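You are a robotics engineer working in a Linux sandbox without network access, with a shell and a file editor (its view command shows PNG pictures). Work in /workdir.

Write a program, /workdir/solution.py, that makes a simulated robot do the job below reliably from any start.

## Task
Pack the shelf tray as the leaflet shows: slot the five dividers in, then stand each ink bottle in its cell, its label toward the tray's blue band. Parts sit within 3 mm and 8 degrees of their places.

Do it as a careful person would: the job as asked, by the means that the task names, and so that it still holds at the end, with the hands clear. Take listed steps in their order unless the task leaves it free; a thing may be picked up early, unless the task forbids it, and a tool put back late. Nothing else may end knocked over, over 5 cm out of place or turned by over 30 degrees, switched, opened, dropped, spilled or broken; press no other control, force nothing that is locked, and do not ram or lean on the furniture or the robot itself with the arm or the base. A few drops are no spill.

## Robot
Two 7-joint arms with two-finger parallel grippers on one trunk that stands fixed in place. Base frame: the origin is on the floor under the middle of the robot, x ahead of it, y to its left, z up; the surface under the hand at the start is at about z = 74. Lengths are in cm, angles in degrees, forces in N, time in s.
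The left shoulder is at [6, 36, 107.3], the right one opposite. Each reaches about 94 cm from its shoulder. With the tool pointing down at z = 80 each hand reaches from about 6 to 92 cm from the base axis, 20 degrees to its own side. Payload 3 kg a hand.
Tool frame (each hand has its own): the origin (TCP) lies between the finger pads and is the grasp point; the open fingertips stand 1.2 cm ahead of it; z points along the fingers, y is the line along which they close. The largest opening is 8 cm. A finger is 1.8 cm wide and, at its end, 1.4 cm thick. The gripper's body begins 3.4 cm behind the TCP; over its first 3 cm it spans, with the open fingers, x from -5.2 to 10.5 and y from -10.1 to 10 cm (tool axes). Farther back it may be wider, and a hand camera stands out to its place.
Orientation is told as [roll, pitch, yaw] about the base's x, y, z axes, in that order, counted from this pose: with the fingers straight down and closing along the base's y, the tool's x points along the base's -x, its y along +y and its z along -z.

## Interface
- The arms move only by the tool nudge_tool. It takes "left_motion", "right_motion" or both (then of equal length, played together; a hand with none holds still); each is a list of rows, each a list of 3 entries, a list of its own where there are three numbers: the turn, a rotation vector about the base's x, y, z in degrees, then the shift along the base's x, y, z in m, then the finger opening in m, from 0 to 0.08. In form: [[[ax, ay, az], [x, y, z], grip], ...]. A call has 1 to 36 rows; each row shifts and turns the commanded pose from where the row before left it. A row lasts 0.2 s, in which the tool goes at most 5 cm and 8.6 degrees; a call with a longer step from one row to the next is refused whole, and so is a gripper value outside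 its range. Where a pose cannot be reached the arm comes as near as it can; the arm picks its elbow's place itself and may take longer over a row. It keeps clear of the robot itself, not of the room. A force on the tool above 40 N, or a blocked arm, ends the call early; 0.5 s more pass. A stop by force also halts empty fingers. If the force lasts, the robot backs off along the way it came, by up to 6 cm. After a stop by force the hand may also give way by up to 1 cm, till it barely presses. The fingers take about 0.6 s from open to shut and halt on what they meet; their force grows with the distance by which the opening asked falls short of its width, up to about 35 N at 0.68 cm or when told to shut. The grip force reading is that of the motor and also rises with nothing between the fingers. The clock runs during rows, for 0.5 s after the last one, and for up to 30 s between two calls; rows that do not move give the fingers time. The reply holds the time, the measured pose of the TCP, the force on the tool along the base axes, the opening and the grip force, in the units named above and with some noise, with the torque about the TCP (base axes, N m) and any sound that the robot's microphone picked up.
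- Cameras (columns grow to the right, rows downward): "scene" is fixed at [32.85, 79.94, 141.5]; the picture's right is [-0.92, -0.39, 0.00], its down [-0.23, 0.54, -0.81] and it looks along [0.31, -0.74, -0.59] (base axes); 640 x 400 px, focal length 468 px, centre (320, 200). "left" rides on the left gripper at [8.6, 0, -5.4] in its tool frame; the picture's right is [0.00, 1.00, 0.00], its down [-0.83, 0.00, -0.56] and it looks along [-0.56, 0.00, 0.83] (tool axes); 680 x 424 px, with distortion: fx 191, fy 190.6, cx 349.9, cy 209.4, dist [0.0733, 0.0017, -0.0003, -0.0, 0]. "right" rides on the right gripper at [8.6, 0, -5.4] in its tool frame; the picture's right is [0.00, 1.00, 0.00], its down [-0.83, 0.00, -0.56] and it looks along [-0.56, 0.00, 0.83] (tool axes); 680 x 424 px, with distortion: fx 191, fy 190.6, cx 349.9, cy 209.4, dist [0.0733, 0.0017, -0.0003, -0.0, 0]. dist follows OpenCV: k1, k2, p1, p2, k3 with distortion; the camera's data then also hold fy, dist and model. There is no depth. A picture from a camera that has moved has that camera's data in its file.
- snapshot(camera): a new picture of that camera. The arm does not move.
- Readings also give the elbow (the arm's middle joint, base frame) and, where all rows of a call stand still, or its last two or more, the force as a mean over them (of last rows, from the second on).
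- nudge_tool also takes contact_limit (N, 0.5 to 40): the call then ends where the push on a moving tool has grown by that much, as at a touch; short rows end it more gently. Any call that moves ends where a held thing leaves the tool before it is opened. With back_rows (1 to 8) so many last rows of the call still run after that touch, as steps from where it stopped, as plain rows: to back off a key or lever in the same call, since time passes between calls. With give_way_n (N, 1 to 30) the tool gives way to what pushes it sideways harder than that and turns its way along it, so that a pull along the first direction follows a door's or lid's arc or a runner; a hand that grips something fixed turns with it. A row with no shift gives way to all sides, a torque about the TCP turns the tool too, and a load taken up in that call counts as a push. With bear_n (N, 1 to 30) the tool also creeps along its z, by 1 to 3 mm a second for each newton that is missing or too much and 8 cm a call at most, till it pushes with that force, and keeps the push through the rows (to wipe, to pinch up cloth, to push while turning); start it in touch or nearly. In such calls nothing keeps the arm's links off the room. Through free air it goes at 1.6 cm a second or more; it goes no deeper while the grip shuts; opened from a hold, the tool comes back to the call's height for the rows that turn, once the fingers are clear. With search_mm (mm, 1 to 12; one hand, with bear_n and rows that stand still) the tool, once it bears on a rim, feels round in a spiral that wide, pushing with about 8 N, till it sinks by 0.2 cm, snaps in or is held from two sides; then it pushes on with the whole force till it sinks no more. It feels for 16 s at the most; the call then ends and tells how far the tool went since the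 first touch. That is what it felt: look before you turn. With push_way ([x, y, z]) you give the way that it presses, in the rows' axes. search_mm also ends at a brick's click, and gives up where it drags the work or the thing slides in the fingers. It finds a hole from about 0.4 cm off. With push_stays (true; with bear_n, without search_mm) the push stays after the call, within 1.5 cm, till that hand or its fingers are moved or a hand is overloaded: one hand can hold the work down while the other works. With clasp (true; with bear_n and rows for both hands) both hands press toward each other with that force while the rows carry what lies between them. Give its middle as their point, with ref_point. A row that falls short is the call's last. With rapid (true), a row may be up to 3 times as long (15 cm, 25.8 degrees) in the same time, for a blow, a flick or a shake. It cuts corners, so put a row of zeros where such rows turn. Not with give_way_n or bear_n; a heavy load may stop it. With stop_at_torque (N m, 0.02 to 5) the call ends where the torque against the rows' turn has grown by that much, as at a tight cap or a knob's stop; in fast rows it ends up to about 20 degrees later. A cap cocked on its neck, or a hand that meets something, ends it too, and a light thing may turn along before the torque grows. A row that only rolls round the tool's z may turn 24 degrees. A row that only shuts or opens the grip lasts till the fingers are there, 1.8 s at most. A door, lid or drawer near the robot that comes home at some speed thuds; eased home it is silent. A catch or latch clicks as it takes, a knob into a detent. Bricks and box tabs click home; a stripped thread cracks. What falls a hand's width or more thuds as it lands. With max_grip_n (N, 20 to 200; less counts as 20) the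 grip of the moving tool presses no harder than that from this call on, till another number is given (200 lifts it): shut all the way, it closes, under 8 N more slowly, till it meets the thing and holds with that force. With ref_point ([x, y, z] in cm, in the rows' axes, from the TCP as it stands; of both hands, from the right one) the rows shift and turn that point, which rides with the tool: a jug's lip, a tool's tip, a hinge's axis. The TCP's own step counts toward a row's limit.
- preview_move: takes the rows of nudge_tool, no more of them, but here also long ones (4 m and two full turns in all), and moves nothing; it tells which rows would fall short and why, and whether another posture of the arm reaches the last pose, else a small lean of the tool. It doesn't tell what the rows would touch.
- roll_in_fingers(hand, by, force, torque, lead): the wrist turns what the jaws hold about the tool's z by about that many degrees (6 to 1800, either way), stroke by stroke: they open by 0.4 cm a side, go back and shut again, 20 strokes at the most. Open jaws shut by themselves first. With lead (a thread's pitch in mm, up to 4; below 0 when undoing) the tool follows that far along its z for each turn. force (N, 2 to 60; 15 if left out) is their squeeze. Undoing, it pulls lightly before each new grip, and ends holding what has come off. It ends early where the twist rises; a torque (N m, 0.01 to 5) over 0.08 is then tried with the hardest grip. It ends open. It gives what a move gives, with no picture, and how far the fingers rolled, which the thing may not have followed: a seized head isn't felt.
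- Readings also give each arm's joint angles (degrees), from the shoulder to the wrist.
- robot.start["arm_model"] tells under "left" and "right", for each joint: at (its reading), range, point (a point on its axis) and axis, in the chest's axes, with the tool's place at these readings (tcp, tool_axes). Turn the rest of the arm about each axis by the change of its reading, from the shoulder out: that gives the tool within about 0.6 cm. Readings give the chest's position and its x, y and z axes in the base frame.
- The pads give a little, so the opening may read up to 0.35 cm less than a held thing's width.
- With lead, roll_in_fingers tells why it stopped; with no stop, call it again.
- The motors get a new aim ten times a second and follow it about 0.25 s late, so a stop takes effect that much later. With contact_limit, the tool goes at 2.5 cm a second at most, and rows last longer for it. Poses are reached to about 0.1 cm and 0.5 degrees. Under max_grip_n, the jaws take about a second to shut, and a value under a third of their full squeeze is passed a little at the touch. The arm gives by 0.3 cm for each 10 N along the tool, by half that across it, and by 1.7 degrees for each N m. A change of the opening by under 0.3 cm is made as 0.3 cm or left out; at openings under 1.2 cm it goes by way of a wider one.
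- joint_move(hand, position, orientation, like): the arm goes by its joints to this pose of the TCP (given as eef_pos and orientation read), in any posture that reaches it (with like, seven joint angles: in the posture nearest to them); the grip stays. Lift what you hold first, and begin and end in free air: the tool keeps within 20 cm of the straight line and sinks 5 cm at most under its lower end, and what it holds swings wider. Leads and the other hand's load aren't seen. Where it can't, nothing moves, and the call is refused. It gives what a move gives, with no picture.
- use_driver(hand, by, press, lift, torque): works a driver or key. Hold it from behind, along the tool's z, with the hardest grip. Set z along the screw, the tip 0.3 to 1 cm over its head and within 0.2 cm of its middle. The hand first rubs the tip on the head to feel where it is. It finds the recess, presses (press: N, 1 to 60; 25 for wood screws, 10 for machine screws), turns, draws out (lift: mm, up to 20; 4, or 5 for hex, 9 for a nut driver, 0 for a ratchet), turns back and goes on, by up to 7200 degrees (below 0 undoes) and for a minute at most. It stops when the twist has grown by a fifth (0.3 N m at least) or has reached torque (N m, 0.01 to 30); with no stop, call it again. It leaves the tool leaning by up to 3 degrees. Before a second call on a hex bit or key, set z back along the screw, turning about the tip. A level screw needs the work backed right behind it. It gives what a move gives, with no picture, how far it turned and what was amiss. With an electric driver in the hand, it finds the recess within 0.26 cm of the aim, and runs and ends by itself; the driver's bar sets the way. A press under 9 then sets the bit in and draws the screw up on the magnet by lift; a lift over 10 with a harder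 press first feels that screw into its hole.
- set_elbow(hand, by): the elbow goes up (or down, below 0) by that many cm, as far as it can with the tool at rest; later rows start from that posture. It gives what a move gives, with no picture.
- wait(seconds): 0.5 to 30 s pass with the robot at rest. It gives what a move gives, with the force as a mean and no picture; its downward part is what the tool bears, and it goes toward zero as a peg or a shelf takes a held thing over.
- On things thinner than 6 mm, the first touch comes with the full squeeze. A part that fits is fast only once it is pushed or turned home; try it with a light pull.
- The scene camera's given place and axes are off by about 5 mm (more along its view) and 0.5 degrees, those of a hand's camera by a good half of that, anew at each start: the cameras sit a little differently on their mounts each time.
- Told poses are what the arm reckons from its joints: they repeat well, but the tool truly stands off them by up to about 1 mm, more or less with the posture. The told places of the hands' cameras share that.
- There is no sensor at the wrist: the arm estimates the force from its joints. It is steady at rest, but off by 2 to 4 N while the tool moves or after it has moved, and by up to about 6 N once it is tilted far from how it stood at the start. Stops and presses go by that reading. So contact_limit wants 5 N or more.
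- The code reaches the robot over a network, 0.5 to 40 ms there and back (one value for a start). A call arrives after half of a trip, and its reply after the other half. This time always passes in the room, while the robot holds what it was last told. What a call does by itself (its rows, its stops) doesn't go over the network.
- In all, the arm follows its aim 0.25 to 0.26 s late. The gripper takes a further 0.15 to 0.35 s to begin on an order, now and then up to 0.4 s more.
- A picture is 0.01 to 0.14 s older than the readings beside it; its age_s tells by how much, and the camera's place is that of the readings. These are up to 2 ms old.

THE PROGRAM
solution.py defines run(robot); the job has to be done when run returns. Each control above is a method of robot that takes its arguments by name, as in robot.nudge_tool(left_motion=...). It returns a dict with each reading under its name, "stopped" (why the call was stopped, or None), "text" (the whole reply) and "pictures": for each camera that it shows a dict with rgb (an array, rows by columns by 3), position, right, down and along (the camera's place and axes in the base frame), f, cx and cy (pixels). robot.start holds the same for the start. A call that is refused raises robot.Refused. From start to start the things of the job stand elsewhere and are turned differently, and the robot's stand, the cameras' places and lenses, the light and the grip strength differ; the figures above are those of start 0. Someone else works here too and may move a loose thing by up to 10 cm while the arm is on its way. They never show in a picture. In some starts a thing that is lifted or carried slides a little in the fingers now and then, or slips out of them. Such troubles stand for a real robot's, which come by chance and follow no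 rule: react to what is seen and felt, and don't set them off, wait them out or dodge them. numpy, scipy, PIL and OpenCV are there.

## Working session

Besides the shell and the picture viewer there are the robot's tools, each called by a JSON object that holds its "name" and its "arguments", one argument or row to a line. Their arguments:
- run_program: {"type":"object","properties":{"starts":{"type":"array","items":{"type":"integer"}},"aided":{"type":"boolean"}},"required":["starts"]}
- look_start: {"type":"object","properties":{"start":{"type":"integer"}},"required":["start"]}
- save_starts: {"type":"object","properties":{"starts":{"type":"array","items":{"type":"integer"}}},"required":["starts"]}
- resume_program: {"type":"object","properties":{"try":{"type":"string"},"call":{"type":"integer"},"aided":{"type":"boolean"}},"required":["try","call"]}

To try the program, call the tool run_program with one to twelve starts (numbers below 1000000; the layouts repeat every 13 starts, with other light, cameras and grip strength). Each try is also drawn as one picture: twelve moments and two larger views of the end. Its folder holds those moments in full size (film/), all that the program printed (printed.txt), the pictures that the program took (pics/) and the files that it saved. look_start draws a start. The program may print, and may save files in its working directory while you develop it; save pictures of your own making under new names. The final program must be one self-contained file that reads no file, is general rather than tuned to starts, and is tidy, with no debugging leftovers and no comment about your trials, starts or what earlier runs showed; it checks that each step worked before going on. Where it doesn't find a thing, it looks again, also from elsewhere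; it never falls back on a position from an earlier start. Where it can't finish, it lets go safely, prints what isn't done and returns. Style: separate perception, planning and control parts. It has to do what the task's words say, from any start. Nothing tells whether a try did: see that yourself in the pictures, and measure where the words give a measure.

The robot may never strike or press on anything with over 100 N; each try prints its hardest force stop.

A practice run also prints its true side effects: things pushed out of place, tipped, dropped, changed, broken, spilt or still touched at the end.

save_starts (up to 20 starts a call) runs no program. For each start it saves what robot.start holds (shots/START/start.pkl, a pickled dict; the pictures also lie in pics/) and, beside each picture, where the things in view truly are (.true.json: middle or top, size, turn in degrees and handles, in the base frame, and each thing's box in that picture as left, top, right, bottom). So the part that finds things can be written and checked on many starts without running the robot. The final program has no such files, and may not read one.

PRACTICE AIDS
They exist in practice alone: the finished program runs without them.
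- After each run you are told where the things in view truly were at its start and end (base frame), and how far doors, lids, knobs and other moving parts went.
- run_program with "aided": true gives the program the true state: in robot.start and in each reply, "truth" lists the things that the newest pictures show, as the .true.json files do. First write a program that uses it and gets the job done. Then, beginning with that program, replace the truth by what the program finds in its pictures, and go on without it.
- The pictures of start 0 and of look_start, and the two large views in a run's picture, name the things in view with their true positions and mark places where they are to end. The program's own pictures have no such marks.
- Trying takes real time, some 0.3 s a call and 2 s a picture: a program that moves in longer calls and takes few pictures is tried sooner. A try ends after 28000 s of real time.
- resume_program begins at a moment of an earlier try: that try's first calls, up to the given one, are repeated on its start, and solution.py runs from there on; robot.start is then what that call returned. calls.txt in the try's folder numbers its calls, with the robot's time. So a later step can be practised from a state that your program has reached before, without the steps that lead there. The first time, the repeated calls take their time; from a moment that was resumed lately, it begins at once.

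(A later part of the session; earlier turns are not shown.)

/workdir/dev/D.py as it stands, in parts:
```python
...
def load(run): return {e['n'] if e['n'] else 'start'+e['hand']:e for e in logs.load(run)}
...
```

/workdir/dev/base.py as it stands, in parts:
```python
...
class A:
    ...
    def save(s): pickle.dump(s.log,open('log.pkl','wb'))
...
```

```bash
cd /workdir && wc -l src/*.py && grep -n -E "^class |^def |    def " solution.py | sed -n '1,260p' | awk -F: '{printf "%s:%s; ", $1, $2}' | sed 's/    def //g; s/def //g' | cut -c1-9000
```

```text
   128 src/0_head.py
   192 src/1_view.py
   178 src/2_card.py
   239 src/3_bottle.py
   160 src/4_table.py
   257 src/4_zstray.py
   350 src/5_world.py
   447 src/6_plan.py
   125 src/7_control.py
   263 src/8_job.py
   498 src/9_pack.py
  2837 total
58:wrap(angle, period=360.0); 62:turn(rotvec); 66:turn_of(matrix); 70:rigid(position, rotation); 76:frame(x=0.0, y=0.0, z=0.0, yaw=0.0); 81:tool_frame(position, yaw, tilt=0.0); 86:inverse(pose); 90:apply(pose, points); 94:raised(pose, height); 98:yaw_of(pose); 103:turned_like(pose, other, period=180); 108:gap(a, b); 113:grid(*axes); 117:span(low, high, step); 121:between(a, b, share); 142:class Block; 148:entry(self, starts, ends); 158:surface(self, step); 167:distance(self, points); 175:finger_blocks(tool, opening); 183:class Mount; 186:__init__(self); 190:class View; 193:__init__(self, picture, mount, opening); 205:_balanced(rgb); 213:from_tool(self); 220:pose(self); 224:eye(self); 227:project(self, points); 237:rays(self, pixels); 244:inside(self, pixels, margin=3); 248:sees(self, points, blocks=()); 254:sample(self, pixels, image=None); 262:colours(self, points); 266:hue_of(rgb); 272:ramp(value, low, high); 276:likeness(rgb, colour, faint=0.12); 286:class Marks; 294:misses(self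, pose); 299:class Fit; 305:solve(misses, start, spread, rounds=4); 317:shifted(pose, x); 330:strips_along(a, b, pieces); 336:rim_strips(); 343:top_strips(long); 348:moved_strips(pose, strips); 352:flute_marks(view, pose, strips, search, blocks=()); 367:amplitude(pitch); 392:fit_strips(views, pose, strips, blocks=(), searches=(0.8, 0.3), spread=(1.0, 1.0, 5.0)); 398:    misses(x); 406:calibrate(views, pose, strips, blocks=()); 411:misses(x); 422:divider_half(kind); 426:divider_blocks(pose, kind); 433:class Hold; 437:measure(self, views); 441:flutes_shift(view, kind, pose); 459:class DividerHold(Hold); 462:__init__(self, view, kind, pose); 473:_pattern(self, view, edges); 479:measure(self, views); 481:    slide(x); 484:    match(tries); 514:bottle_blocks(pose); 520:disc_outline(); 525:bottle_outline(eye, labelled); 546:edge_marks(view, colour, pose, outline, search, blocks=()); 582:own_cap(pose); 586:fit_outline(views, colour, outline, place, spread, blocks=(), searches=(0.8, 0.4, 0.2)); 593:    misses(x); 602:fit_bottle(views, colour, pose, spread, blocks=(), labelled=False, searches=(0.8, 0.4, 0.2)); 604:outline(view, pose); 607:place(x); 614:colours_facing(view, pose, points, normals, blocks, slant=0.25); 621:lacks_cap(view, pose, blocks=()); 630:bottle_filling(view, colour, pose, blocks=()); 641:tint_of(rgb, colour); 647:label_likeness(rgb, colour); 656:lacks_label(view, colour, pose, blocks=()); 663:label_evidence(view, colour, pose, blocks=()); 681:cap_tops(view, step=0.2); 691:mean(image, low, high); 705:fit_standing(views, colour, pose, blocks=()); 711:class BottleHold(Hold); 714:__init__(self, view, colour, pose, labelled); 725:measure(self, views); 727:    place(x); 756:in_work_area(points); 760:brownness(rgb); 765:paperness(rgb); 769:thin_lines(rgb); 777:table_map(views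, height, feature); 790:map_distance(block); 794:best_places(image, plus, minus, yaws, count); 810:rectangle(half_x, half_y); 816:tray_guesses(views); 823:band_evidence(view, tray, blocks=()); 837:rack_guesses(brown); 845:fit_rack(views, middle); 854:board_outline(view, rack); 865:fit_board(views, rack, blocks); 871:fit_tray(views, guesses, blocks=()); 878:leaflet_blocks(views, tray); 888:carton_blocks(brown, rack); 904:depth_map(view, blocks); 919:widened(mask, size); 923:bottle_maps(view, colour, taken); 932:divider_maps(view, taken, fluted, creases); 948:class Clues; 951:__init__(self, view, kind, screens, lookalikes, cut_edges=()); 955:    shown(blocks); 968:read(self, points, blur=1.5); 975:stray_places(clues, heights, count); 993:climb(merit, places, rotations, sizes); 999:scores(blur); 1016:bottle_skin(); 1033:stray_bottles(clues, middle, blocks, count=4000); 1043:merit(places, rotations, blur); 1062:settled(pose); 1071:divider_edges(kind, step); 1088:class DividerSearch; 1092:__init__(self, clues, kind); 1099:merit(self, places, rotations, blur); 1119:_best(self, places, rotations, sizes); 1124:anywhere(self, middle, hints, heights, count=30000); 1128:    scatter(*sizes); 1144:seated(self, pose, seat); 1151:upright(self, pose, freedom); 1162:class Part; 1176:name(self); 1180:is_bottle(self); 1184:middle(self); 1188:is_loose(self); 1192:is_upright(self); 1196:is_labelled(self); 1200:blocks(self, pose=None); 1204:surface(self, pose); 1207:put(self, pose); 1213:tray_blocks(pose, solid=False); 1222:rack_blocks(pose); 1229:class Relief; 1234:__init__(self, blocks, floor, aside, above); 1247:at(self, x, y); 1252:class World; 1255:__init__(self); 1262:of_kind(self, kind); 1265:at_hand(self, kind); 1269:packed_at(self, place); 1273:blocks(self, *but, solid_tray=False); 1281:screens(self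, *but); 1287:on_open_table(self, pose); 1293:is_ready(self, part); 1299:racked(self); 1305:move_tray(self, pose); 1311:move_rack(self, pose); 1316:tray_strips(self); 1320:track_tray(self, view); 1336:track_rack(self, views); 1344:track_bottles(self, view); 1375:_claim(self, colour, pose, shown); 1387:_refit(part, pose, view); 1397:clues(self, part, views); 1408:heights(self, part, aside=0); 1412:leads(self, part, clues, count); 1416:find_bottle(self, part, clues); 1428:fit_divider(self, part, pose, views); 1435:find_divider(self, part, clues, spot); 1466:refit(self, part, view); 1485:sits(self, part, view); 1499:weigh_label(self, part, view); 1515:strain(hand, poses); 1523:reaches(hand, poses, spare=0.0); 1529:approachable(hand, poses); 1534:effort(hand, poses); 1540:natural_posture(hand, pose); 1547:hand_blocks(opening); 1558:hand_points(opening); 1563:clearance(points, blocks); 1574:undersides(points); 1580:turnings(start, end, shares); 1591:route(hand, start, end, points, relief, slope, height_cost); 1627:legs(start, path, end); 1633:paced(poses, step, swing=8.0); 1652:class Move; 1664:resting(roll); 1670:righted(pose, roll); 1682:by_edges(part, grasp); 1687:by_body(part, grasp); 1692:openings(part, grasp); 1699:tip_depth(tilt); 1704:grasps(part, roll=None); 1735:best_move(part, starts, goals, blocks, hand_costs, ceiling=np.inf, roll=None); 1747:room(side, index, grasp); 1765:free_spots(blocks, near, count, least); 1777:stands(part, blocks, count=3, least=4.5, roll=0); 1793:staging_move(part, goals, blocks, hand_costs, roll=0); 1816:rack_slide(part, goals, blocks, hand_costs); 1831:way_out(hand, tool); 1837:hand_over_move(part, giver, held_by, blocks); 1845:awkward(hand, tools); 1849:room(tool, other); 1852:clear_way(hand, tool, other, meeting); 1875:drag_move(part,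 blocks, hand_costs); 1882:room(pose, points); 1900:viewpoints(hand, target, distances, blocks, floor); 1914:within_reach(tools); 1920:wall_holds(); 1929:tray_shift(world, hand_costs, suits); 1961:class Setback(Exception); 1965:class Slipped(Setback); 1969:class Stopped(Setback); 1973:class FellShort(Setback); 1977:class NoPath(Setback); 1981:class Arm; 1984:__init__(self, robot, hand); 1990:_read(self, reply); 1997:_rows(self, poses); 2005:follow(self, poses, touch=None); 2029:glide(self, *legs, step=3.0, touch=None); 2039:feel_down(self, depth, press); 2046:set_fingers(self, opening); 2054:raise_elbow(self); 2062:unwind(self); 2075:picture(self); 2089:class GiveUp(Exception); 2093:class Scout; 2096:__init__(self, robot); 2102:other(self, arm); 2105:obstacles(self, arm, *but); 2110:hand_costs(self); 2113:use(self, hand); 2121:fly(self, arm, pose, floor=BOTTLE_HEIGHT + 2); 2135:look(self); 2142:go_to_see(self, target, distances, merit, floor=BOTTLE_HEIGHT + 2, least=-np.inf); 2156:views_round(self, target, count, distances=(20, 26), floor=BOTTLE_HEIGHT + 2); 2160:    merit(eye); 2171:sweep(self); 2180:tray_views(self, hand, tray); 2192:survey(self); 2215:find_tray(self, views); 2228:calibrate_at(self, hand, guess, views); 2239:find_rack(self, views); 2255:find_band(self, views); 2272:refind_tray(self, pictures=None); 2287:look_everywhere(self); 2293:read_label(self, part); 2297:    merit(eye); 2314:search_round(self, part, spot); 2329:locate(self, part); 2353:class Handler(Scout); 2356:hover_over(self, part, move, opening); 2371:take(self, part, move); 2399:hold_of_bottle(self, part); 2407:way_to(self, goal, side); 2429:carry(self, goal, side=None); 2437:check_hold(self); 2448:line_up(self, goal, height); 2458:lower(self, goal); 2466:let_go(self); 2477:pack(self, place);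 
```

```bash
cd /workdir && python - <<'E'
from PIL import Image, ImageDraw
import json
d='runs/033_start204/pics/'
names=['247_right','249_right','253_right','258_right','261_right','264_right']
W=Image.new('RGB',(680*2,424*3))
for i,n in enumerate(names):
    im=Image.open(d+n+'.png').convert('RGB'); ImageDraw.Draw(im).text((5,5),n,fill=(255,255,0))
    W.paste(im,((i%2)*680,(i//2)*424))
    try: print(n, json.load(open(d+n+'.json')).get('position'))
    except Exception as e: print(e)
W.save('/tmp/m204.png')
E
sed -n 1961,2088p solution.py; sed -n 2353,2620p solution.py
```

```text
247_right [62.03, 0.18, 96.87]
249_right [63.92, -43.71, 94.8]
253_right [64.13, -43.67, 86.83]
258_right [60.47, -31.63, 96.68]
261_right [48.8, -37.81, 91.99]
264_right [86.53, -31.0, 92.03]
class Setback(Exception):
    """A step did not work; the job looks again and plans anew."""


class Slipped(Setback):
    """What the hand held has left it."""


class Stopped(Setback):
    """The arm met a force that it didn't expect."""


class FellShort(Setback):
    """The arm could not follow a path from the posture that it was in."""


class NoPath(Setback):
    """No path was found, and nothing has moved."""


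class Arm:
    """One arm with its gripper and camera. It keeps the commanded pose, on which each row builds."""

    def __init__(self, robot, hand):
        self.robot, self.hand, self.mount = robot, hand, Mount()
        self.part = self.hold = None
        self._read(robot.start)
        self.aim, self.grip = self.pose, self.opening

    def _read(self, reply):
        rotation = Rotation.from_euler("xyz", reply[f"{self.hand}_orientation"], degrees=True).as_matrix()
        self.pose = rigid(reply[f"{self.hand}_eef_pos"], rotation @ TOOL_DOWN)
        self.opening, self.joints = reply[f"{self.hand}_opening"], reply[f"{self.hand}_joint angles"]
        if self.part:
            self.part.pose = self.pose @ self.hold.pose

    def _rows(self, poses):
        rows = []
        for pose in poses:
            rows.append([turn_of(pose @ inverse(self.aim)).tolist(), ((pose - self.aim)[:3, 3] / 100).tolist(),
                         float(np.clip(self.grip, 0, 8) / 100)])
            self.aim = pose
        return rows

    def follow(self, poses, touch=None):
        """Goes through the poses, one a row. With touch (N) it stops at a contact, and tells whether it did."""
        options = {"contact_limit": touch} if touch else {}
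        for first in range(0, len(poses), 36):
            before = self.aim
            try:
                reply = self.robot.nudge_tool(**{f"{self.hand}_motion": self._rows(poses[first:first + 36])}, **options)
            except self.robot.Refused as refusal:
                self.aim = before
                raise Setback(f"a move was refused: {refusal}") from refusal
            self._read(reply)
            shift, angle = gap(self.aim, self.pose)
            stopped = reply["stopped"]
            self.aim = self.pose if stopped or shift > 0.25 or angle > 1 else between(self.aim, self.pose, 0.25)
            if self.part and self.grip == 0 and ("left the tool" in (stopped or "") or self.opening < 0.1):
                raise Slipped(f"the {self.part.name} slipped out of the fingers")
            if stopped and touch:
                return True
            if stopped:
                raise Stopped(f"the {self.hand} arm was {stopped}")
            if shift > 1.0 or angle > 5:
                raise FellShort(f"the {self.hand} arm fell short")
        return False

    def glide(self, *legs, step=3.0, touch=None):
        """Goes along each leg, a pose or a list of poses, and comes to rest at the end of each."""
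        poses, last = [], self.aim
        for leg in legs:
            path = [last, *np.reshape(leg, (-1, 4, 4))]
            if any(max(gap(last, pose)) > 0.02 for pose in path):
                poses += paced(path, step) + [path[-1]]
            last = path[-1]
        return self.follow(poses, touch)

    def feel_down(self, depth, press):
        """Sinks slowly, by depth at most; after a touch it goes press further. Tells whether it touched."""
        touched = self.glide(raised(self.aim, -depth), step=0.2, touch=6)
        if touched:
            self.follow([raised(self.aim, -press)])
        return touched

    def set_fingers(self, opening):
        """Opens or shuts the fingers. Their first touch on a thin thing can stop them, so they get a second go."""
        self.grip = opening
        try:
            self.follow([self.aim])
        except Stopped:
            self.follow([self.aim])

    def raise_elbow(self):
        """Brings the elbow back up if it has wandered to one side, as it does over many moves."""
        if abs(self.joints[2]) > 25:
            try:
                self._read(self.robot.set_elbow(hand=self.hand, by=20))
            except self.robot.Refused as refusal:
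                print(f"The {self.hand} elbow stays where it is: {refusal}")

    def unwind(self):
        """Rises and goes by the joints to the home pose, into the natural posture."""
        pose = HOME[self.hand]
        with contextlib.suppress(FellShort):
            self.glide(raised(self.aim, max(0.0, pose[2, 3] - self.aim[2, 3])))
        angles = Rotation.from_matrix(pose[:3, :3] @ TOOL_DOWN).as_euler("xyz", degrees=True)
        try:
            self._read(self.robot.joint_move(hand=self.hand, position=pose[:3, 3].tolist(), orientation=angles.tolist(),
                                             like=[float(angle) for angle in natural_posture(self.hand, pose)]))
        except self.robot.Refused as refusal:
            raise Setback(f"the {self.hand} arm found no way: {refusal}") from refusal
        self.aim = self.pose

    def picture(self):
        return View(self.robot.snapshot(camera=self.hand)["pictures"][self.hand], self.mount, self.opening)


# ======================================================================================
# The job: moving about and looking
# ======================================================================================

PARKED = {hand: tool_frame([60, 55 * SIDE[hand], 101], 0) for hand in HANDS}
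SURVEY = {"left": [tool_frame([47, 16, 98], -15, -10), tool_frame([75, 8, 98], -45), tool_frame([70, 36, 97], 0)],
          "right": [tool_frame([45, -28, 98], 0, -10), tool_frame([70, -46, 98], 40), tool_frame([75, -20, 98], -10),
                    tool_frame([58, 2, 98], -40)]}


class Handler(Scout):
    """Picks parts up and puts them down, and checks each of these steps."""

    def hover_over(self, part, move, opening):
        """Takes a hand above a part and looks whether it is still there. Returns the move's start as it is now."""
        arm, expected = self.use(move.hand), part.pose
        arm.grip = opening
        part.failures += 1
        part.tried.append(move.start @ move.grasp)
        self.fly(arm, raised(move.start @ move.grasp, HOVER))
        there = self.world.refit(part, self.look())
        part.missing = not there
        shift, angle = gap(part.pose, expected)
        if not there or shift > 0.8 or angle > 7:
            raise Setback(f"the {part.name} is not where it was")
        part.missing = True
        return part.pose @ inverse(expected) @ move.start

    def take(self, part, move):
        """Closes the fingers on a part, after a look from above it, and checks that they hold it."""
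        start = self.hover_over(part, move, openings(part, move.grasp)[0])
        arm, grasp, edgewise = self.arm, start @ move.grasp, by_edges(part, move.grasp)
        arm.glide([raised(grasp, 5), raised(grasp, 2.4)])
        if edgewise:
            arm.feel_down(3.1, press=0.08)
        else:
            arm.glide(grasp, step=0.5, touch=10)
        if arm.pose[2, 3] > grasp[2, 3] + 0.25:
            raise Setback(f"the hand met something on its way to the {part.name}")
        arm.set_fingers(0)
        if by_body(part, move.grasp):
            arm.hold = Hold(inverse(move.grasp)) if abs(arm.opening - 2 * BOTTLE_HALF) < 0.5 else None
        elif part.is_bottle:
            arm.hold = self.hold_of_bottle(part)
        elif edgewise:
            arm.hold = Hold(inverse(arm.pose) @ start) if 2.6 < arm.opening < DIVIDER_HEIGHT + 0.2 else None
        elif self.world.is_ready(part):
            gripped = 0.1 < arm.opening < 2 * CARD
            arm.hold = DividerHold(arm.picture(), part.kind, inverse(move.grasp)) if gripped else None
        else:
            arm.hold = Hold(inverse(move.grasp)) if 0.1 < arm.opening < 2.0 else None
        if arm.hold is None:
            raise Setback(f"the fingers did not get the {part.name}")
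        arm.part = part
        part.held, part.place, part.missing = True, None, False

    def hold_of_bottle(self, part):
        """How a bottle sits in the fingers that have just shut on its cap; None if it doesn't."""
        view, before = self.arm.picture(), part.pose
        if abs(self.arm.opening - 2 * CAP_RADIUS + 0.1) > 0.3 or not self.world.refit(part, view):
            return None
        part.pose = part.pose @ frame(yaw=0.6 * np.clip(turn_of(inverse(part.pose) @ before)[2], -3, 3))
        return BottleHold(view, part.kind, part.pose, part.is_labelled)

    def way_to(self, goal, side):
        """The legs that bring the held part to a pose, no higher than need be; by way of a pose beside it if lower."""
        arm = self.arm
        points = np.vstack([hand_points(arm.opening), arm.part.surface(arm.hold.pose)])
        blocks = self.obstacles(arm, arm.part)
        relief = Relief(blocks, HEADROOM, 1.5, HEADROOM)
        ways = [[goal]]
        if side is not None:
            sweep = np.array([between(side, goal, share) for share in np.linspace(0, 1, 7)]) @ inverse(arm.hold.pose)
            if reaches(arm.hand, sweep).all() and all(clearance(apply(pose, points), blocks) > 0.3 for pose in sweep):
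                ways.append([side, goal])
        options = []
        for way in ways:
            tools = [pose @ inverse(arm.hold.pose) for pose in way]
            found = route(arm.hand, arm.aim, tools[0], points, relief, 1.2, 0.5)
            if found:
                cost = found[1] + 3 * (found[0][-1, 2, 3] - tools[0][2, 3]) + 8 * (len(way) - 1)
                options.append((cost, legs(arm.aim, found[0], tools[0]) + tools[1:]))
        if not options:
            raise NoPath(f"there is no path for the {arm.part.name}")
        return min(options, key=lambda option: option[0])[1]

    def carry(self, goal, side=None):
        """Carries the held part to a pose; from a fresh posture if the arm can't follow the path."""
        try:
            self.arm.glide(*self.way_to(goal, side))
        except FellShort:
            self.arm.unwind()
            self.arm.glide(*self.way_to(goal, side))

    def check_hold(self):
        """Looks whether the held part has slid in the fingers; if it seems so, once more from a little higher."""
        arm = self.arm
        before, view = arm.hold.pose, self.look()
        shown = arm.hold.measure([view])
        shift, angle = gap(before, arm.hold.pose)
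        if not shown or shift > 0.15 or angle > 1.5:
            arm.hold.pose = before
            arm.glide(raised(arm.aim, 1.5))
            arm.hold.measure([view, self.look()])

    def line_up(self, goal, height):
        """Brings the held part, as it now sits in the fingers, straight above its goal."""
        arm = self.arm
        tool = goal @ inverse(arm.hold.pose)
        room = clearance(apply(tool, hand_points(arm.opening)), self.world.blocks(arm.part))
        if not reaches(arm.hand, tool, -0.7) or room < -0.1:
            raise Setback(f"the {arm.part.name} has slid too far in the fingers")
        above = raised(tool, height)
        arm.glide(raised(above, max(0.0, arm.aim[2, 3] - above[2, 3])), above, step=1.5)

    def lower(self, goal):
        """Lowers the held part gently, a little harder once it is well in. Returns how far short it stopped."""
        arm = self.arm
        tool = goal @ inverse(arm.hold.pose)
        if arm.glide(tool, step=0.5, touch=8) and 0.2 < arm.pose[2, 3] - tool[2, 3] < 2.8:
            arm.glide(tool, step=0.5, touch=14)
        return arm.pose[2, 3] - tool[2, 3]

    def let_go(self):
        """Opens the fingers and lifts the hand away; from a packed divider also a little aside, for a look at it."""
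        arm = self.arm
        part, hold, arm.part, arm.hold = arm.part, arm.hold, None, None
        if part:
            part.held = False
        arm.set_fingers(openings(part, inverse(hold.pose))[1] if part else max(arm.grip, arm.opening + 1.5))
        up = raised(arm.aim, HOVER)
        asides = [up @ frame(y=side) for side in (3.5, -3.5) if part and not part.is_bottle and not part.is_loose]
        arm.glide([raised(arm.aim, 5), next((pose for pose in asides if reaches(arm.hand, pose)), up)])

    def pack(self, place):
        """Puts the held part into its place in the tray."""
        world, arm, part = self.world, self.arm, self.arm.part
        over = raised(world.tray @ place, OVER_RIM)
        self.carry(over, over @ frame(y=7.0 * np.sign(place[1, 3])) if part.is_bottle else None)
        for offset in ((0, 0), (0, 0), (0.2, 0.2), (-0.2, -0.2), (0.2, -0.2), (-0.2, 0.2)):
            self.check_hold()
            if world.tray_missing:
                raise Setback("the tray is not where it was")
            goal = world.tray @ place @ frame(*offset)
            self.line_up(goal, OVER_RIM)
            try:
                if self.lower(goal) < (HEADROOM if part.is_bottle else 0.6):
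                    break
            except Slipped as slip:
                print(f"Setback: {slip} just over its place.")
                break
            arm.glide(raised(arm.aim, max(0.0, over[2, 3] - part.pose[2, 3])), step=1.5)
        else:
            raise Setback(f"the {part.name} did not go in")
        part.place, part.pose, part.failures = place, world.tray @ place, 0
        self.let_go()
        if world.sits(part, self.look()) <= 0:
            self.inspect([part])

    def stand(self, goal):
        """Sets the held part down on the table. A divider is to be looked for again after that."""
        arm, part = self.arm, self.arm.part
        self.carry(raised(goal, HEADROOM))
        self.check_hold()
        self.line_up(raised(goal, 1), HEADROOM - 1)
        if by_edges(part, inverse(arm.hold.pose)):
            arm.feel_down(HEADROOM - 0.2, press=0.0)
        elif not part.is_bottle:
            arm.feel_down(HEADROOM + 1.5, press=0.05)
        elif self.lower(goal) > HEADROOM:
            raise Setback(f"the {part.name} could not be set down")
        part.pose, part.eyes = goal, []
        if part.is_upright:
            part.failures = 0
        self.let_go()
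        part.missing = not (part.is_bottle and self.world.refit(part, self.look()))

    def slide_in_rack(self, move):
        """Draws the held divider along between the rack's rails, and leaves it standing there."""
        arm, part = self.arm, self.arm.part
        shift = move.goal @ inverse(move.start)
        arm.glide(raised(arm.aim, 0.2), raised(shift @ arm.aim, 0.2), step=0.5, touch=8)
        arm.glide(raised(arm.aim, -0.15))
        part.pose = frame(*part.pose[:2, 3], TABLE_Z + RACK_THICKNESS, yaw_of(part.pose))
        self.let_go()

    def set_aside(self):
        """Puts what the hand holds on the open table."""
        world, arm, part = self.world, self.arm, self.arm.part
        if world.tray_missing:
            arm.glide(raised(arm.aim, max(0.0, TABLE_Z + BOTTLE_HEIGHT + HEADROOM - part.pose[2, 3])))
            self.refind_tray([arm.picture()])
        blocks, grasp = world.blocks(part), inverse(arm.hold.pose)
        if part.is_bottle:
            roll = 90 * (grasp[2, 2] > -0.3)
        else:
            roll = min(ROLLS, key=lambda roll: (resting(roll) @ grasp)[2, 2])
        points = hand_points(openings(part, grasp)[1])
        for goal in sorted(stands(part, blocks, 8, 6.0, roll), key=lambda goal: np.dot(gap(goal, part.pose), (1, 0.1))):
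            if approachable(arm.hand, goal @ grasp) and clearance(apply(raised(goal @ grasp, 1), points), blocks) > 0.5:
                with contextlib.suppress(NoPath):
                    return self.stand(goal)
        raise Setback(f"there is no place to put the {part.name} down")

    def hand_over(self, move):
        """Passes the held divider to the other hand, in the air."""
        giver, taker, part = self.arm, self.arms[move.hand], self.arm.part
        self.carry(move.start)
        tool = part.pose @ move.grasp
        taker.grip = 4.0
        self.fly(taker, way_out(taker.hand, tool)[1])
        try:
            taker.glide(way_out(taker.hand, tool)[0], step=2.0)
            if taker.glide(tool, step=0.5, touch=8):
                raise Setback(f"the hand met something on its way to the {part.name}")
            taker.set_fingers(0)
            if not 0.1 < taker.opening < 1.5:
                raise Setback(f"the {taker.hand} hand did not get the {part.name}")
            giver.part, giver.hold, taker.part, taker.hold = None, None, part, Hold(inverse(move.grasp))
            self.arm = taker
        finally:
            empty = self.other(self.arm)
            empty.set_fingers(4.8)
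            empty.glide(*way_out(empty.hand, empty.aim), step=2.0)
            self.use(self.arm.hand)

    def drag(self, part, move):
        """Presses the shut fingers on a lying divider and drags it over the table."""
        start = self.hover_over(part, move, 0.0)
        arm = self.arm
        arm.glide(raised(start @ move.grasp, 1.0))
        if not arm.feel_down(2.2, press=0.18):
            raise Setback(f"the fingers did not meet the {part.name}")
        arm.glide(move.goal @ inverse(move.start) @ arm.aim, step=0.5, touch=20)
        arm.glide(raised(arm.aim, HOVER))
        part.pose = move.goal

    def inspect(self, parts):
        """Looks from further sides until each of some packed parts has been seen in its place or found amiss."""
        world = self.world
        votes = dict.fromkeys(parts, 0)
        middle = np.mean([part.pose[:3, 3] for part in parts], axis=0) + [0, 0, 4]
        for view in self.views_round(middle, 3, (20, 24), floor=13):
            for part in parts:
                votes[part] += world.sits(part, view)
            if min(votes.values()) > 0 and not world.tray_missing:
                return
        if world.tray_missing:
            raise Setback("the tray is not where it was")
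        for part in parts:
            if votes[part] < 0:
                part.place, part.missing = None, True
                print(f"The {part.name} does not sit in its place.")

    def inspect_labels(self):
        """Looks at the packed bottles from the band's side; one that shows no label there is to be packed anew."""
        world = self.world
        bottles = [part for part in world.parts if part.is_bottle and part.place is not None]
        labels = [apply(part.pose, [0, -BOTTLE_HALF, LABEL_HIGH]) for part in bottles]

        def merit(eye):
            return min(-world.tray[:3, 1] @ (eye - label) / np.linalg.norm(eye - label) for label in labels)

        if not bottles or not self.go_to_see(apply(world.tray, [0, 0, TRAY_HEIGHT]), (20, 24), merit, least=0.25):
            return
        view = self.arm.picture()
        if band_evidence(view, world.tray) < 0.3:
            raise Setback("the tray's band was not seen where it should be")
        for part in bottles:
            if lacks_label(view, part.kind, part.pose, world.screens(part)):
                part.put(part.pose)
                print(f"The {part.name} does not show its label toward the band.")

    def slide_tray(self, move):
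        """Takes the tray by a wall and slides it a little over the table."""
        arm, world = self.use(move.hand), self.world
        arm.grip = 2.0
        self.fly(arm, raised(move.start @ move.grasp, HOVER))
```

View /tmp/m204.png

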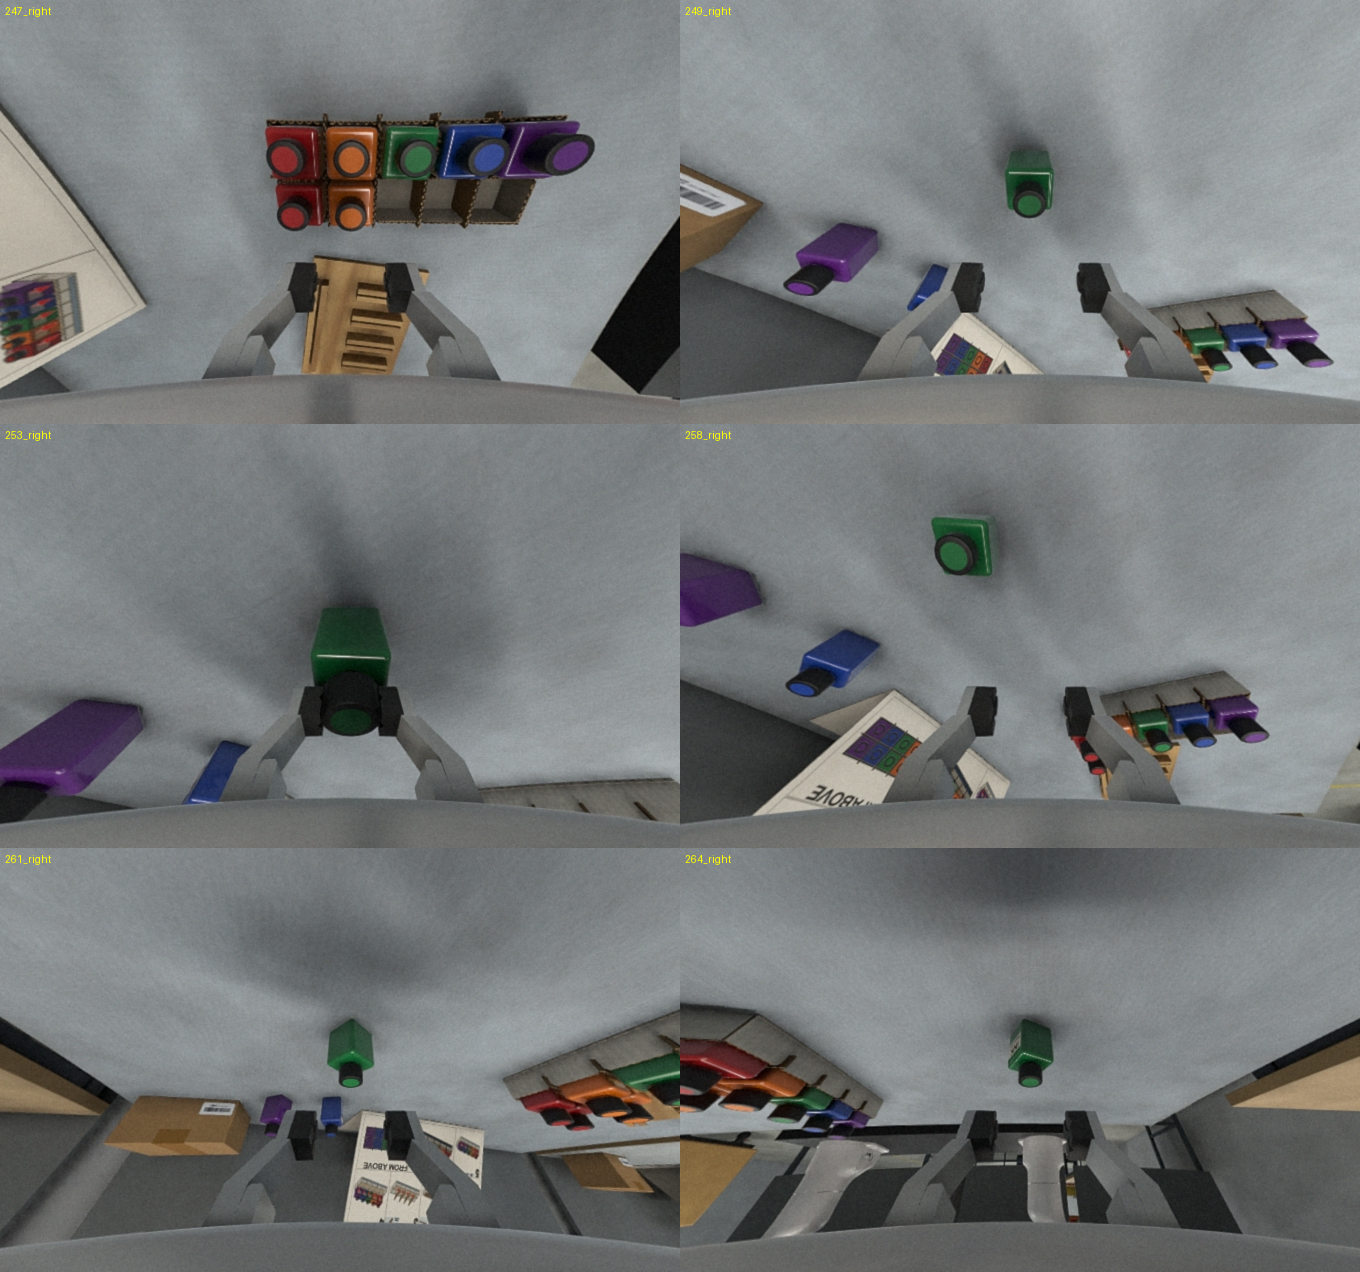

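```bash
cd /workdir && cat > solution.py <<'E'
def run(robot):
    print(robot.start.get("stopped"))
    print(robot.start.get("text"))
E
```

```text
(no output)
```

{"name": "resume_program", "arguments": {
  "try": "033_start204",
  "call": 96
}}

```text
start 204: the program ran to its end; ended at 171 s after 0 calls; force stops 1, the hardest at 40 N; side effects: case short is still touched; picture: runs/034_start204/film.png
truly, at the start (base frame, cm): shelf tray middle [57.1, 5.7, 76.0], turned 175.0 degrees; long divider middle [70.5, 30.7, 76.6], turned -103.0 degrees; short divider middle [63.0, 40.2, 76.6], turned -13.0 degrees; short divider middle [61.7, 34.9, 76.6], turned -13.0 degrees; short divider middle [60.4, 29.5, 76.6], turned -13.0 degrees; short divider middle [59.2, 24.2, 76.6], turned -13.0 degrees; red ink bottle middle [45.7, -16.7, 77.9], turned 144.0 degrees; red ink bottle middle [60.9, -25.7, 77.9], turned 71.0 degrees; orange ink bottle middle [55.7, -12.4, 77.9], turned 81.0 degrees; orange ink bottle middle [78.1, -2.2, 77.9], turned -108.0 degrees; green ink bottle middle [68.2, -36.2, 77.9], turned 151.0 degrees; green ink bottle middle [79.1, -26.2, 77.9], turned 77.0 degrees; blue ink bottle middle [80.5, -18.5, 77.9], turned 138.0 degrees; blue ink bottle middle [90.2, -27.0, 77.9], turned 25.0 degrees; purple ink bottle middle [93.5, -38.7, 77.9], turned 41.0 degrees; purple ink bottle middle [78.7, -35.3, 77.9], turned -103.0 degrees
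truly, at the end (base frame, cm): shelf tray middle [57.2, 5.7, 76.0], turned 175.0 degrees; long divider middle [57.2, 5.7, 76.2], turned -5.0 degrees; short divider middle [64.7, 5.0, 76.2], turned -95.0 degrees; short divider middle [59.7, 5.5, 76.2], turned -95.0 degrees; short divider middle [54.7, 5.9, 76.2], turned -95.0 degrees; short divider middle [59.2, 24.2, 76.6], turned -14.0 degrees; red ink bottle middle [45.7, -16.7, 77.9], turned 144.0 degrees; red ink bottle middle [60.9, -25.7, 77.9], turned 71.0 degrees; orange ink bottle middle [55.7, -12.4, 77.9], turned 81.0 degrees; orange ink bottle middle [78.1, -2.2, 77.9], turned -108.0 degrees; green ink bottle middle [68.2, -36.2, 77.9], turned 151.0 degrees; green ink bottle middle [79.1, -26.2, 77.9], turned 77.0 degrees; blue ink bottle middle [80.5, -18.5, 77.9], turned 138.0 degrees; blue ink bottle middle [90.2, -27.0, 77.9], turned 25.0 degrees; purple ink bottle middle [93.5, -38.7, 77.9], turned 41.0 degrees; purple ink bottle middle [78.7, -35.3, 77.9], turned -103.0 degrees
stopped in row 1 (left hand): the force on the tool passed its limit at 40 N (the readings are from after the stop); the commanded pose is now the measured one
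clock: 171.1
left_eef_pos: [57.02, 24.69, 78.41]
left_orientation: [-0.2, -0.2, -13.5]
left_wrist_force: [0.1, -1.4, 0.4]
left_mean force: [-0.58, -1.75, 1.88]
left_torque: [0.42, 0.15, 0.36]
left_opening: 0.31
left_finger_force: 0.2
left_joint angles: [16.9, 26.9, -3.8, 131.6, 5.1, 21.4, -4.7]
left_elbow: [26.9, 30.2, 131.79]
right_eef_pos: [59.94, -54.92, 101.06]
right_orientation: [-0.1, 0.2, 0.1]
right_wrist_force: [-0.7, -0.1, 0.9]
right_mean force: [-1.08, -0.04, 0.31]
right_torque: [0.08, -0.21, -0.13]
right_opening: 7.99
right_finger_force: 0.0
right_joint angles: [-7.1, 7.9, -12.6, 118.0, 1.9, 54.4, -20.7]
right_elbow: [18.0, -39.31, 137.49]
left joints allow a turn about the tool's z of: [250.0, -160.0]
chest position: [-0.0, 0.01, 107.28]
chest axes: [[1.0, 0.0, -0.0001], [0.0, 1.0, 0.0], [0.0001, 0.0, 1.0]]
stops so far: 1, the hardest at 40 N
stopped in row 1 (left hand): the force on the tool passed its limit at 40 N (the readings are from after the stop); the commanded pose is now the measured one
```

```bash
cd /workdir && cp dev/final_candidate.py solution.py && cmp solution.py runs/033_start204/solution.py && echo restored; awk '{printf "%s:%s:%s  ", $1,$2,substr($4,1,5)} NR%10==0{print ""}' runs/033_start200/calls.txt; ls runs/033_start200/pics | grep -v json | sed 's/.png//' | tr '\n' ' '
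```

```text
restored
1:2.5:nudge  2:4.5:nudge  3:4.5:snaps  4:7.0:nudge  5:7.0:snaps  6:9.4:nudge  7:9.5:snaps  8:11.5:nudge  9:14.0:nudge  10:14.0:snaps  
11:16.5:nudge  12:16.5:snaps  13:19.0:nudge  14:19.0:snaps  15:21.4:nudge  16:21.4:snaps  17:26.4:nudge  18:26.4:snaps  19:29.7:nudge  20:29.7:snaps  
21:32.8:nudge  22:32.8:snaps  23:40.9:nudge  24:44.9:nudge  25:44.9:snaps  26:48.1:nudge  27:48.1:snaps  28:51.3:nudge  29:51.3:snaps  30:58.8:nudge  
31:58.8:snaps  32:64.7:nudge  33:64.7:snaps  34:76.7:nudge  35:77.7:set_e  36:77.7:snaps  37:80.0:nudge  38:80.0:snaps  39:81.5:nudge  40:83.4:nudge  
41:84.9:nudge  42:84.9:snaps  43:91.2:nudge  44:91.2:snaps  45:92.7:nudge  46:95.8:nudge  47:96.8:nudge  48:98.5:nudge  49:98.5:snaps  50:101.4:nudge  
51:101.4:snaps  52:105.5:nudge  53:105.5:snaps  54:107.3:nudge  55:109.2:nudge  56:110.3:nudge  57:112.2:nudge  58:113.3:nudge  59:114.8:nudge  60:114.8:snaps  
61:117.7:nudge  62:117.8:snaps  63:119.3:nudge  64:121.2:nudge  65:122.3:nudge  66:122.3:snaps  67:127.5:nudge  68:127.5:snaps  69:128.8:nudge  70:131.9:nudge  
71:133.1:nudge  72:134.8:nudge  73:134.8:snaps  74:138.2:nudge  75:138.2:snaps  76:139.6:nudge  77:141.5:nudge  78:142.6:nudge  79:142.6:snaps  80:147.9:nudge  
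81:147.9:snaps  82:149.2:nudge  83:152.4:nudge  84:153.5:nudge  85:155.2:nudge  86:155.2:snaps  87:158.4:nudge  88:158.4:snaps  89:160.0:nudge  90:161.9:nudge  
91:163.0:nudge  92:163.0:snaps  93:168.4:nudge  94:168.4:snaps  95:169.7:nudge  96:172.8:nudge  97:173.9:nudge  98:175.7:nudge  99:175.7:snaps  100:179.6:nudge  
101:179.6:snaps  102:181.2:nudge  103:183.1:nudge  104:184.2:nudge  105:184.2:snaps  106:189.4:nudge  107:189.4:snaps  108:190.9:nudge  109:194.0:nudge  110:195.1:nudge  
111:196.8:nudge  112:196.8:snaps  113:199.4:nudge  114:199.4:snaps  115:206.0:nudge  116:209.4:nudge  117:209.4:snaps  118:211.4:nudge  119:213.3:nudge  120:214.8:nudge  
121:214.8:snaps  122:215.7:nudge  123:217.2:nudge  124:219.2:wait  125:219.2:snaps  126:225.1:nudge  127:226.5:set_e  128:226.5:snaps  129:232.9:nudge  130:234.4:set_e  
131:234.4:snaps  132:236.2:nudge  133:238.2:nudge  134:239.2:nudge  135:239.2:snaps  136:245.7:nudge  137:245.7:snaps  138:247.0:nudge  139:250.1:nudge  140:251.2:nudge  
141:252.7:nudge  142:252.7:snaps  143:256.5:nudge  144:256.5:snaps  145:258.4:nudge  146:260.3:nudge  147:261.4:nudge  148:261.4:snaps  149:268.2:nudge  150:268.2:snaps  
151:269.7:nudge  152:272.8:nudge  153:274.2:nudge  154:275.7:nudge  155:275.7:snaps  156:280.6:nudge  157:280.6:snaps  158:283.2:nudge  159:283.2:snaps  160:284.9:nudge  
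161:286.8:nudge  162:287.9:nudge  163:287.9:snaps  164:295.9:nudge  165:295.9:snaps  166:297.4:nudge  167:300.6:nudge  168:301.9:nudge  169:303.4:nudge  170:303.4:snaps  
171:311.6:nudge  172:312.6:set_e  173:312.6:snaps  174:317.1:nudge  175:317.1:snaps  176:318.9:nudge  177:320.8:nudge  178:321.9:nudge  179:321.9:snaps  180:326.4:nudge  
181:326.4:snaps  182:328.4:nudge  183:331.6:nudge  184:332.7:nudge  185:334.2:nudge  186:334.2:snaps  187:337.8:nudge  188:337.8:snaps  189:339.9:nudge  190:341.8:nudge  
191:343.4:nudge  192:343.4:snaps  193:348.3:nudge  194:348.3:snaps  195:349.9:nudge  196:353.0:nudge  197:354.1:nudge  198:355.6:nudge  199:355.6:snaps  200:358.0:nudge  
201:358.0:snaps  202:362.1:nudge  203:366.5:nudge  204:367.5:set_e  205:367.5:snaps  206:372.2:nudge  207:375.4:nudge  208:375.4:snaps  209:377.0:nudge  210:378.9:nudge  
211:380.0:nudge  212:380.0:snaps  213:382.8:nudge  214:382.9:snaps  215:384.2:nudge  216:385.9:nudge  217:387.3:nudge  218:388.8:nudge  219:388.8:snaps  220:393.2:nudge  
221:394.1:set_e  222:394.1:snaps  223:399.7:nudge  224:401.4:set_e  225:401.4:snaps  226:402.9:nudge  227:404.8:nudge  228:406.4:nudge  229:406.4:snaps  230:407.9:nudge  
231:409.0:nudge  232:410.5:nudge  233:412.5:wait  234:412.5:snaps  235:418.2:nudge  236:419.6:set_e  237:419.6:snaps  238:423.3:nudge  239:425.0:set_e  240:425.0:snaps  
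241:426.5:nudge  242:428.4:nudge  243:430.0:nudge  244:430.0:snaps  245:435.9:nudge  246:435.9:snaps  247:437.8:nudge  248:440.9:nudge  249:442.3:nudge  250:443.8:nudge  
251:443.8:snaps  252:448.6:nudge  253:449.4:set_e  254:453.1:nudge  255:453.1:snaps  256:457.3:nudge  257:461.9:nudge  258:461.9:snaps  259:463.7:nudge  260:465.6:nudge  
261:467.2:nudge  262:467.2:snaps  263:474.1:nudge  264:474.1:snaps  265:475.4:nudge  266:478.5:nudge  267:479.9:nudge  268:481.4:nudge  269:481.4:snaps  270:484.4:nudge  
271:485.2:set_e  272:485.2:snaps  273:486.7:nudge  274:488.6:nudge  275:490.2:nudge  276:490.2:snaps  277:496.2:nudge  278:496.2:snaps  279:498.3:nudge  280:501.4:nudge  
281:502.8:nudge  282:504.3:nudge  283:504.3:snaps  284:508.2:nudge  285:508.2:snaps  286:510.0:nudge  287:511.9:nudge  288:513.5:nudge  289:513.5:snaps  290:521.7:nudge  
291:522.4:nudge  292:522.4:snaps  293:523.8:nudge  294:526.9:nudge  295:528.3:nudge  296:529.8:nudge  297:529.8:snaps  298:533.5:nudge  299:534.3:set_e  300:534.3:snaps  
301:535.9:nudge  302:537.8:nudge  303:539.4:nudge  304:539.4:snaps  305:547.6:nudge  306:549.7:nudge  307:549.7:snaps  308:551.0:nudge  309:554.1:nudge  310:555.2:nudge  
311:556.7:nudge  312:556.7:snaps  313:560.3:nudge  314:560.3:snaps  315:565.8:nudge  316:566.6:set_e  317:571.1:nudge  318:571.1:snaps  319:575.6:nudge  320:578.2:nudge  
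000_left 000_right 000_scene 003_left 006_left 008_left 012_right 014_right 016_right 019_right 022_right 024_right 027_right 031_left 034_left 036_left 039_left 042_left 046_left 048_left 053_left 056_left 062_left 064_left 067_left 075_left 077_left 082_left 085_left 091_left 093_left 098_left 100_left 106_left 108_left 113_left 115_left 121_left 123_left 128_left 130_left 136_left 138_left 142_right 146_right 151_right 154_right 158_right 162_right 165_right 170_right 172_right 177_right 179_right 185_right 187_right 189_right 193_right 196_right 201_right 205_right 207_right 211_right 213_right 219_right 221_right 225_right 228_right 233_right 235_right 240_left 243_right 247_right 249_right 255_right 258_right 261_right 265_right 271_right 274_right 277_right 282_right 284_right 289_right 294_left 297_right 301_right 303_right 309_right 312_right 316_right 318_right 324_right 326_right 330_right 333_right 338_right 342_right 346_right 349_right 354_right 356_right 361_left 
```

```bash
cd /workdir && python - <<'E'
from PIL import Image, ImageDraw
d='runs/033_start200/pics/'
names=['067_left','075_left','142_right','146_right','151_right','154_right']
W=Image.new('RGB',(680*2,424*3))
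for i,n in enumerate(names):
    im=Image.open(d+n+'.png').convert('RGB'); ImageDraw.Draw(im).text((5,5),n,fill=(255,255,0))
    W.paste(im,((i%2)*680,(i//2)*424))
W.save('/tmp/m200.png')
E
sed -n 2615,2837p solution.py
```

```text
    def slide_tray(self, move):
        """Takes the tray by a wall and slides it a little over the table."""
        arm, world = self.use(move.hand), self.world
        arm.grip = 2.0
        self.fly(arm, raised(move.start @ move.grasp, HOVER))
        self.look()
        if world.tray_missing or gap(world.tray, move.start)[0] > 0.8:
            raise Setback("the tray is not where it was")
        arm.glide(raised(world.tray @ move.grasp, 2))
        if arm.glide(world.tray @ move.grasp, step=0.5, touch=10):
            raise Setback("the hand met something on its way to the tray")
        arm.set_fingers(0)
        grasp = inverse(world.tray) @ arm.aim
        arm.glide(raised(move.goal @ grasp, 0.05), step=0.5, touch=15)
        slid = arm.pose @ inverse(grasp)
        world.move_tray(frame(*slid[:2, 3], TABLE_Z, yaw_of(slid)))
        self.let_go()
        self.look()


class Packer(Handler):
    """Fills the tray's places in the leaflet's order, and gets over setbacks."""

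    def __init__(self, robot):
        super().__init__(robot)
        self.setbacks = 0

    def choose(self, kind, place):
        """The part to go into a place, its move, and the pose in the tray that the move ends in, if it does."""
        world = self.world
        places = [place] if kind in COLOURS else [place, place @ frame(yaw=180)]
        goals = [world.tray @ pose for pose in places]
        options = []
        for part in world.at_hand(kind):
            blocks, doubt = world.blocks(part), 2.0 * part.failures
            known = part.is_labelled or not part.is_bottle
            move = best_move(part, [part.pose], goals, blocks, self.hand_costs()) if known else None
            if move:
                options.append((move.cost + doubt, part, move, inverse(world.tray) @ move.goal))
            if move is None or (part.is_bottle and move.cost > 6):
                move = (part is world.racked().get(0) and rack_slide(part, goals, blocks, self.hand_costs())
                        or staging_move(part, goals if known else [], blocks, self.hand_costs()))
                if move:
                    options.append((move.cost + doubt + (3 if known else 8), part, move, None))
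        return min(options, key=lambda option: option[0])[1:] if options else None

    def move_away(self, bottles, roll=0):
        """Stands the first of some bottles that can be moved on a free spot; tells whether there was one.

        With a roll it is laid down instead, where it can be stood up from."""
        for part in bottles:
            blocks = self.world.blocks(part)
            move = staging_move(part, stands(part, blocks) if roll else [], blocks, self.hand_costs(), roll)
            if move:
                self.take(part, move)
                self.stand(move.goal)
                return True
        return False

    def neighbours(self, poses, but):
        """The bottles that stand next to some poses, loose and near ones first."""
        def distance(part):
            return min(gap(part.pose, pose)[0] for pose in poses)

        near = [part for part in self.world.parts if part.is_bottle and part not in but and not part.missing
                and distance(part) < 13]
        return sorted(near, key=lambda part: distance(part) + 6 * (not part.is_loose))

    def make_room(self, kind, place):
        """Moves the tray or a bottle that stands in the way of filling a place."""
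        world, parts = self.world, self.world.at_hand(kind)
        tools = place @ grasps(parts[0])[0]
        move = tray_shift(world, self.hand_costs(), lambda tray: within_reach(tray @ tools))
        if move:
            self.slide_tray(move)
        elif not self.move_away(self.neighbours([world.tray @ place] + [part.pose for part in parts], parts)):
            raise GiveUp(f"no {kind} part can be brought to its place")

    def pick_up_divider(self, part):
        """Stands a fallen divider on the table; from one hand to the other if it can't be taken by its top edge."""
        blocks = self.world.blocks(part)
        for roll in ROLLS:
            move = staging_move(part, [], blocks, self.hand_costs(), roll)
            if move:
                square = gap(move.start, part.pose)[1] < 12
                self.take(part, move)
                passing = roll and square and hand_over_move(part, move.hand, inverse(self.arm.hold.pose), blocks)
                if not passing:
                    return self.stand(move.goal)
                self.hand_over(passing)
                return self.set_aside()
        move = drag_move(part, blocks, self.hand_costs())
        if move:
            return self.drag(part, move)
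        self.clear_round(part, part.middle)

    def pick_up_bottle(self, part):
        """Stands a fallen bottle on the table. If its cap is hard to get at, it is laid elsewhere or room is made."""
        world = self.world
        if self.move_away([part]) or self.move_away([part], roll=90):
            return
        cap = apply(part.pose, [0, 0, BOTTLE_HEIGHT - 0.5])
        move = part.pose[2, 3] < TABLE_Z + 2.6 and tray_shift(
            world, self.hand_costs(), lambda tray: tray_blocks(tray, True)[0].distance(cap) > 4.5)
        if move:
            part.failures += 1
            return self.slide_tray(move)
        self.clear_round(part, cap)

    def clear_round(self, part, spot):
        """Moves a bottle away from the spot at which a fallen part is to be taken; else leaves that part for later."""
        part.failures += 1
        if not self.move_away(self.neighbours([frame(*spot)], [part])):
            part.failures = MOST_FAILURES
            raise Setback(f"the fingers can't get at the {part.name}")

    def advance(self, kind, place):
        """Takes one step toward filling a place."""
        world = self.world
        if not self.refind_tray():
            raise Setback("the tray was not found again")
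        for part in world.parts:
            if part.is_loose and part.failures < MOST_FAILURES:
                if part.missing:
                    self.locate(part)
                if part.is_loose and not world.is_ready(part):
                    return self.pick_up_bottle(part) if part.is_bottle else self.pick_up_divider(part)
        if world.packed_at(place):
            return None
        if not world.at_hand(kind):
            self.look_everywhere()
            if not world.at_hand(kind):
                raise GiveUp(f"no {kind} part is in sight")
        for part in world.at_hand(kind):
            if part.is_bottle:
                self.read_label(part)
        choice = self.choose(kind, place)
        if choice is None:
            return self.make_room(kind, place)
        part, move, ending = choice
        self.take(part, move)
        if ending is not None:
            return self.pack(ending)
        return self.stand(move.goal) if move.goal[2, 3] < TABLE_Z + RACK_THICKNESS / 2 else self.slide_in_rack(move)

    def empty_hand(self, slipped):
        """Leaves the working hand empty and clear of the things on the table."""
        arm = self.arm
        for _ in range(3):
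            if arm.part and not slipped:
                try:
                    self.set_aside()
                except Setback as setback:
                    print(f"Setback: {setback}.")
                    slipped = isinstance(setback, Slipped)
        if arm.part:
            if not slipped:
                with contextlib.suppress(Setback):
                    arm.glide(raised(arm.aim, TABLE_Z - arm.part.pose[2, 3]), step=0.5, touch=8)
            arm.part.put(frame(*arm.part.middle[:2], TABLE_Z, yaw_of(arm.part.pose)))
            arm.part.missing = True
        if arm.part or arm.pose[2, 3] < TABLE_Z + BOTTLE_HEIGHT + 3:
            self.let_go()

    def attempt(self, step, *arguments):
        """Runs a step. After a setback it frees the hand, lets things come to rest and looks again."""
        try:
            step(*arguments)
        except Setback as setback:
            print(f"Setback: {setback}.")
            self.setbacks += 1
            with contextlib.suppress(Setback):
                self.empty_hand(isinstance(setback, Slipped))
            self.robot.wait(seconds=1.5)
            self.look()

    def fill(self, kind, place):
        try:
            for _ in range(STEPS_PER_PLACE):
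                if not self.world.packed_at(place) and self.setbacks < MOST_SETBACKS:
                    self.attempt(self.advance, kind, place)
        except GiveUp as reason:
            print(f"Going on without one place: {reason}.")

    def fill_all(self, places, rounds=3):
        """Fills places, looks the result over and mends what is amiss; tells whether all are filled."""
        for _ in range(rounds):
            for part in self.world.parts:
                part.failures = 0
            for kind, place in places:
                self.fill(kind, place)
            parts = [part for part in (self.world.packed_at(place) for _, place in places) if part]
            if parts:
                self.attempt(self.inspect, parts)
                self.attempt(self.inspect_labels)
            if all(self.world.packed_at(place) for _, place in places):
                return True
        return False

    def work(self):
        """The long divider, the short ones, the back row while its labels can still be seen, then the front row."""
        self.survey()
        if self.fill_all(DIVIDER_PLACES[:1]) and self.fill_all(DIVIDER_PLACES):
            self.fill_all(BOTTLE_PLACES[:len(COLOURS)], rounds=1)
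            self.fill_all(BOTTLE_PLACES)

    def finish(self):
        for hand in sorted(HANDS, key=lambda hand: hand != self.arm.hand):
            with contextlib.suppress(Setback):
                self.fly(self.arms[hand], HOME[hand], floor=13)
        left = [f"the {kind} {'bottle' if kind in COLOURS else 'divider'} at {place[:2, 3].tolist()} in the tray"
                for kind, place in DIVIDER_PLACES + BOTTLE_PLACES if not self.world.packed_at(place)]
        print("Not done: " + "; ".join(left) if left else "The tray is packed.")


def run(robot):
    packer = Packer(robot)
    try:
        packer.work()
    except (GiveUp, Setback) as reason:
        print(f"Stopping: {reason}.")
    packer.finish()
```

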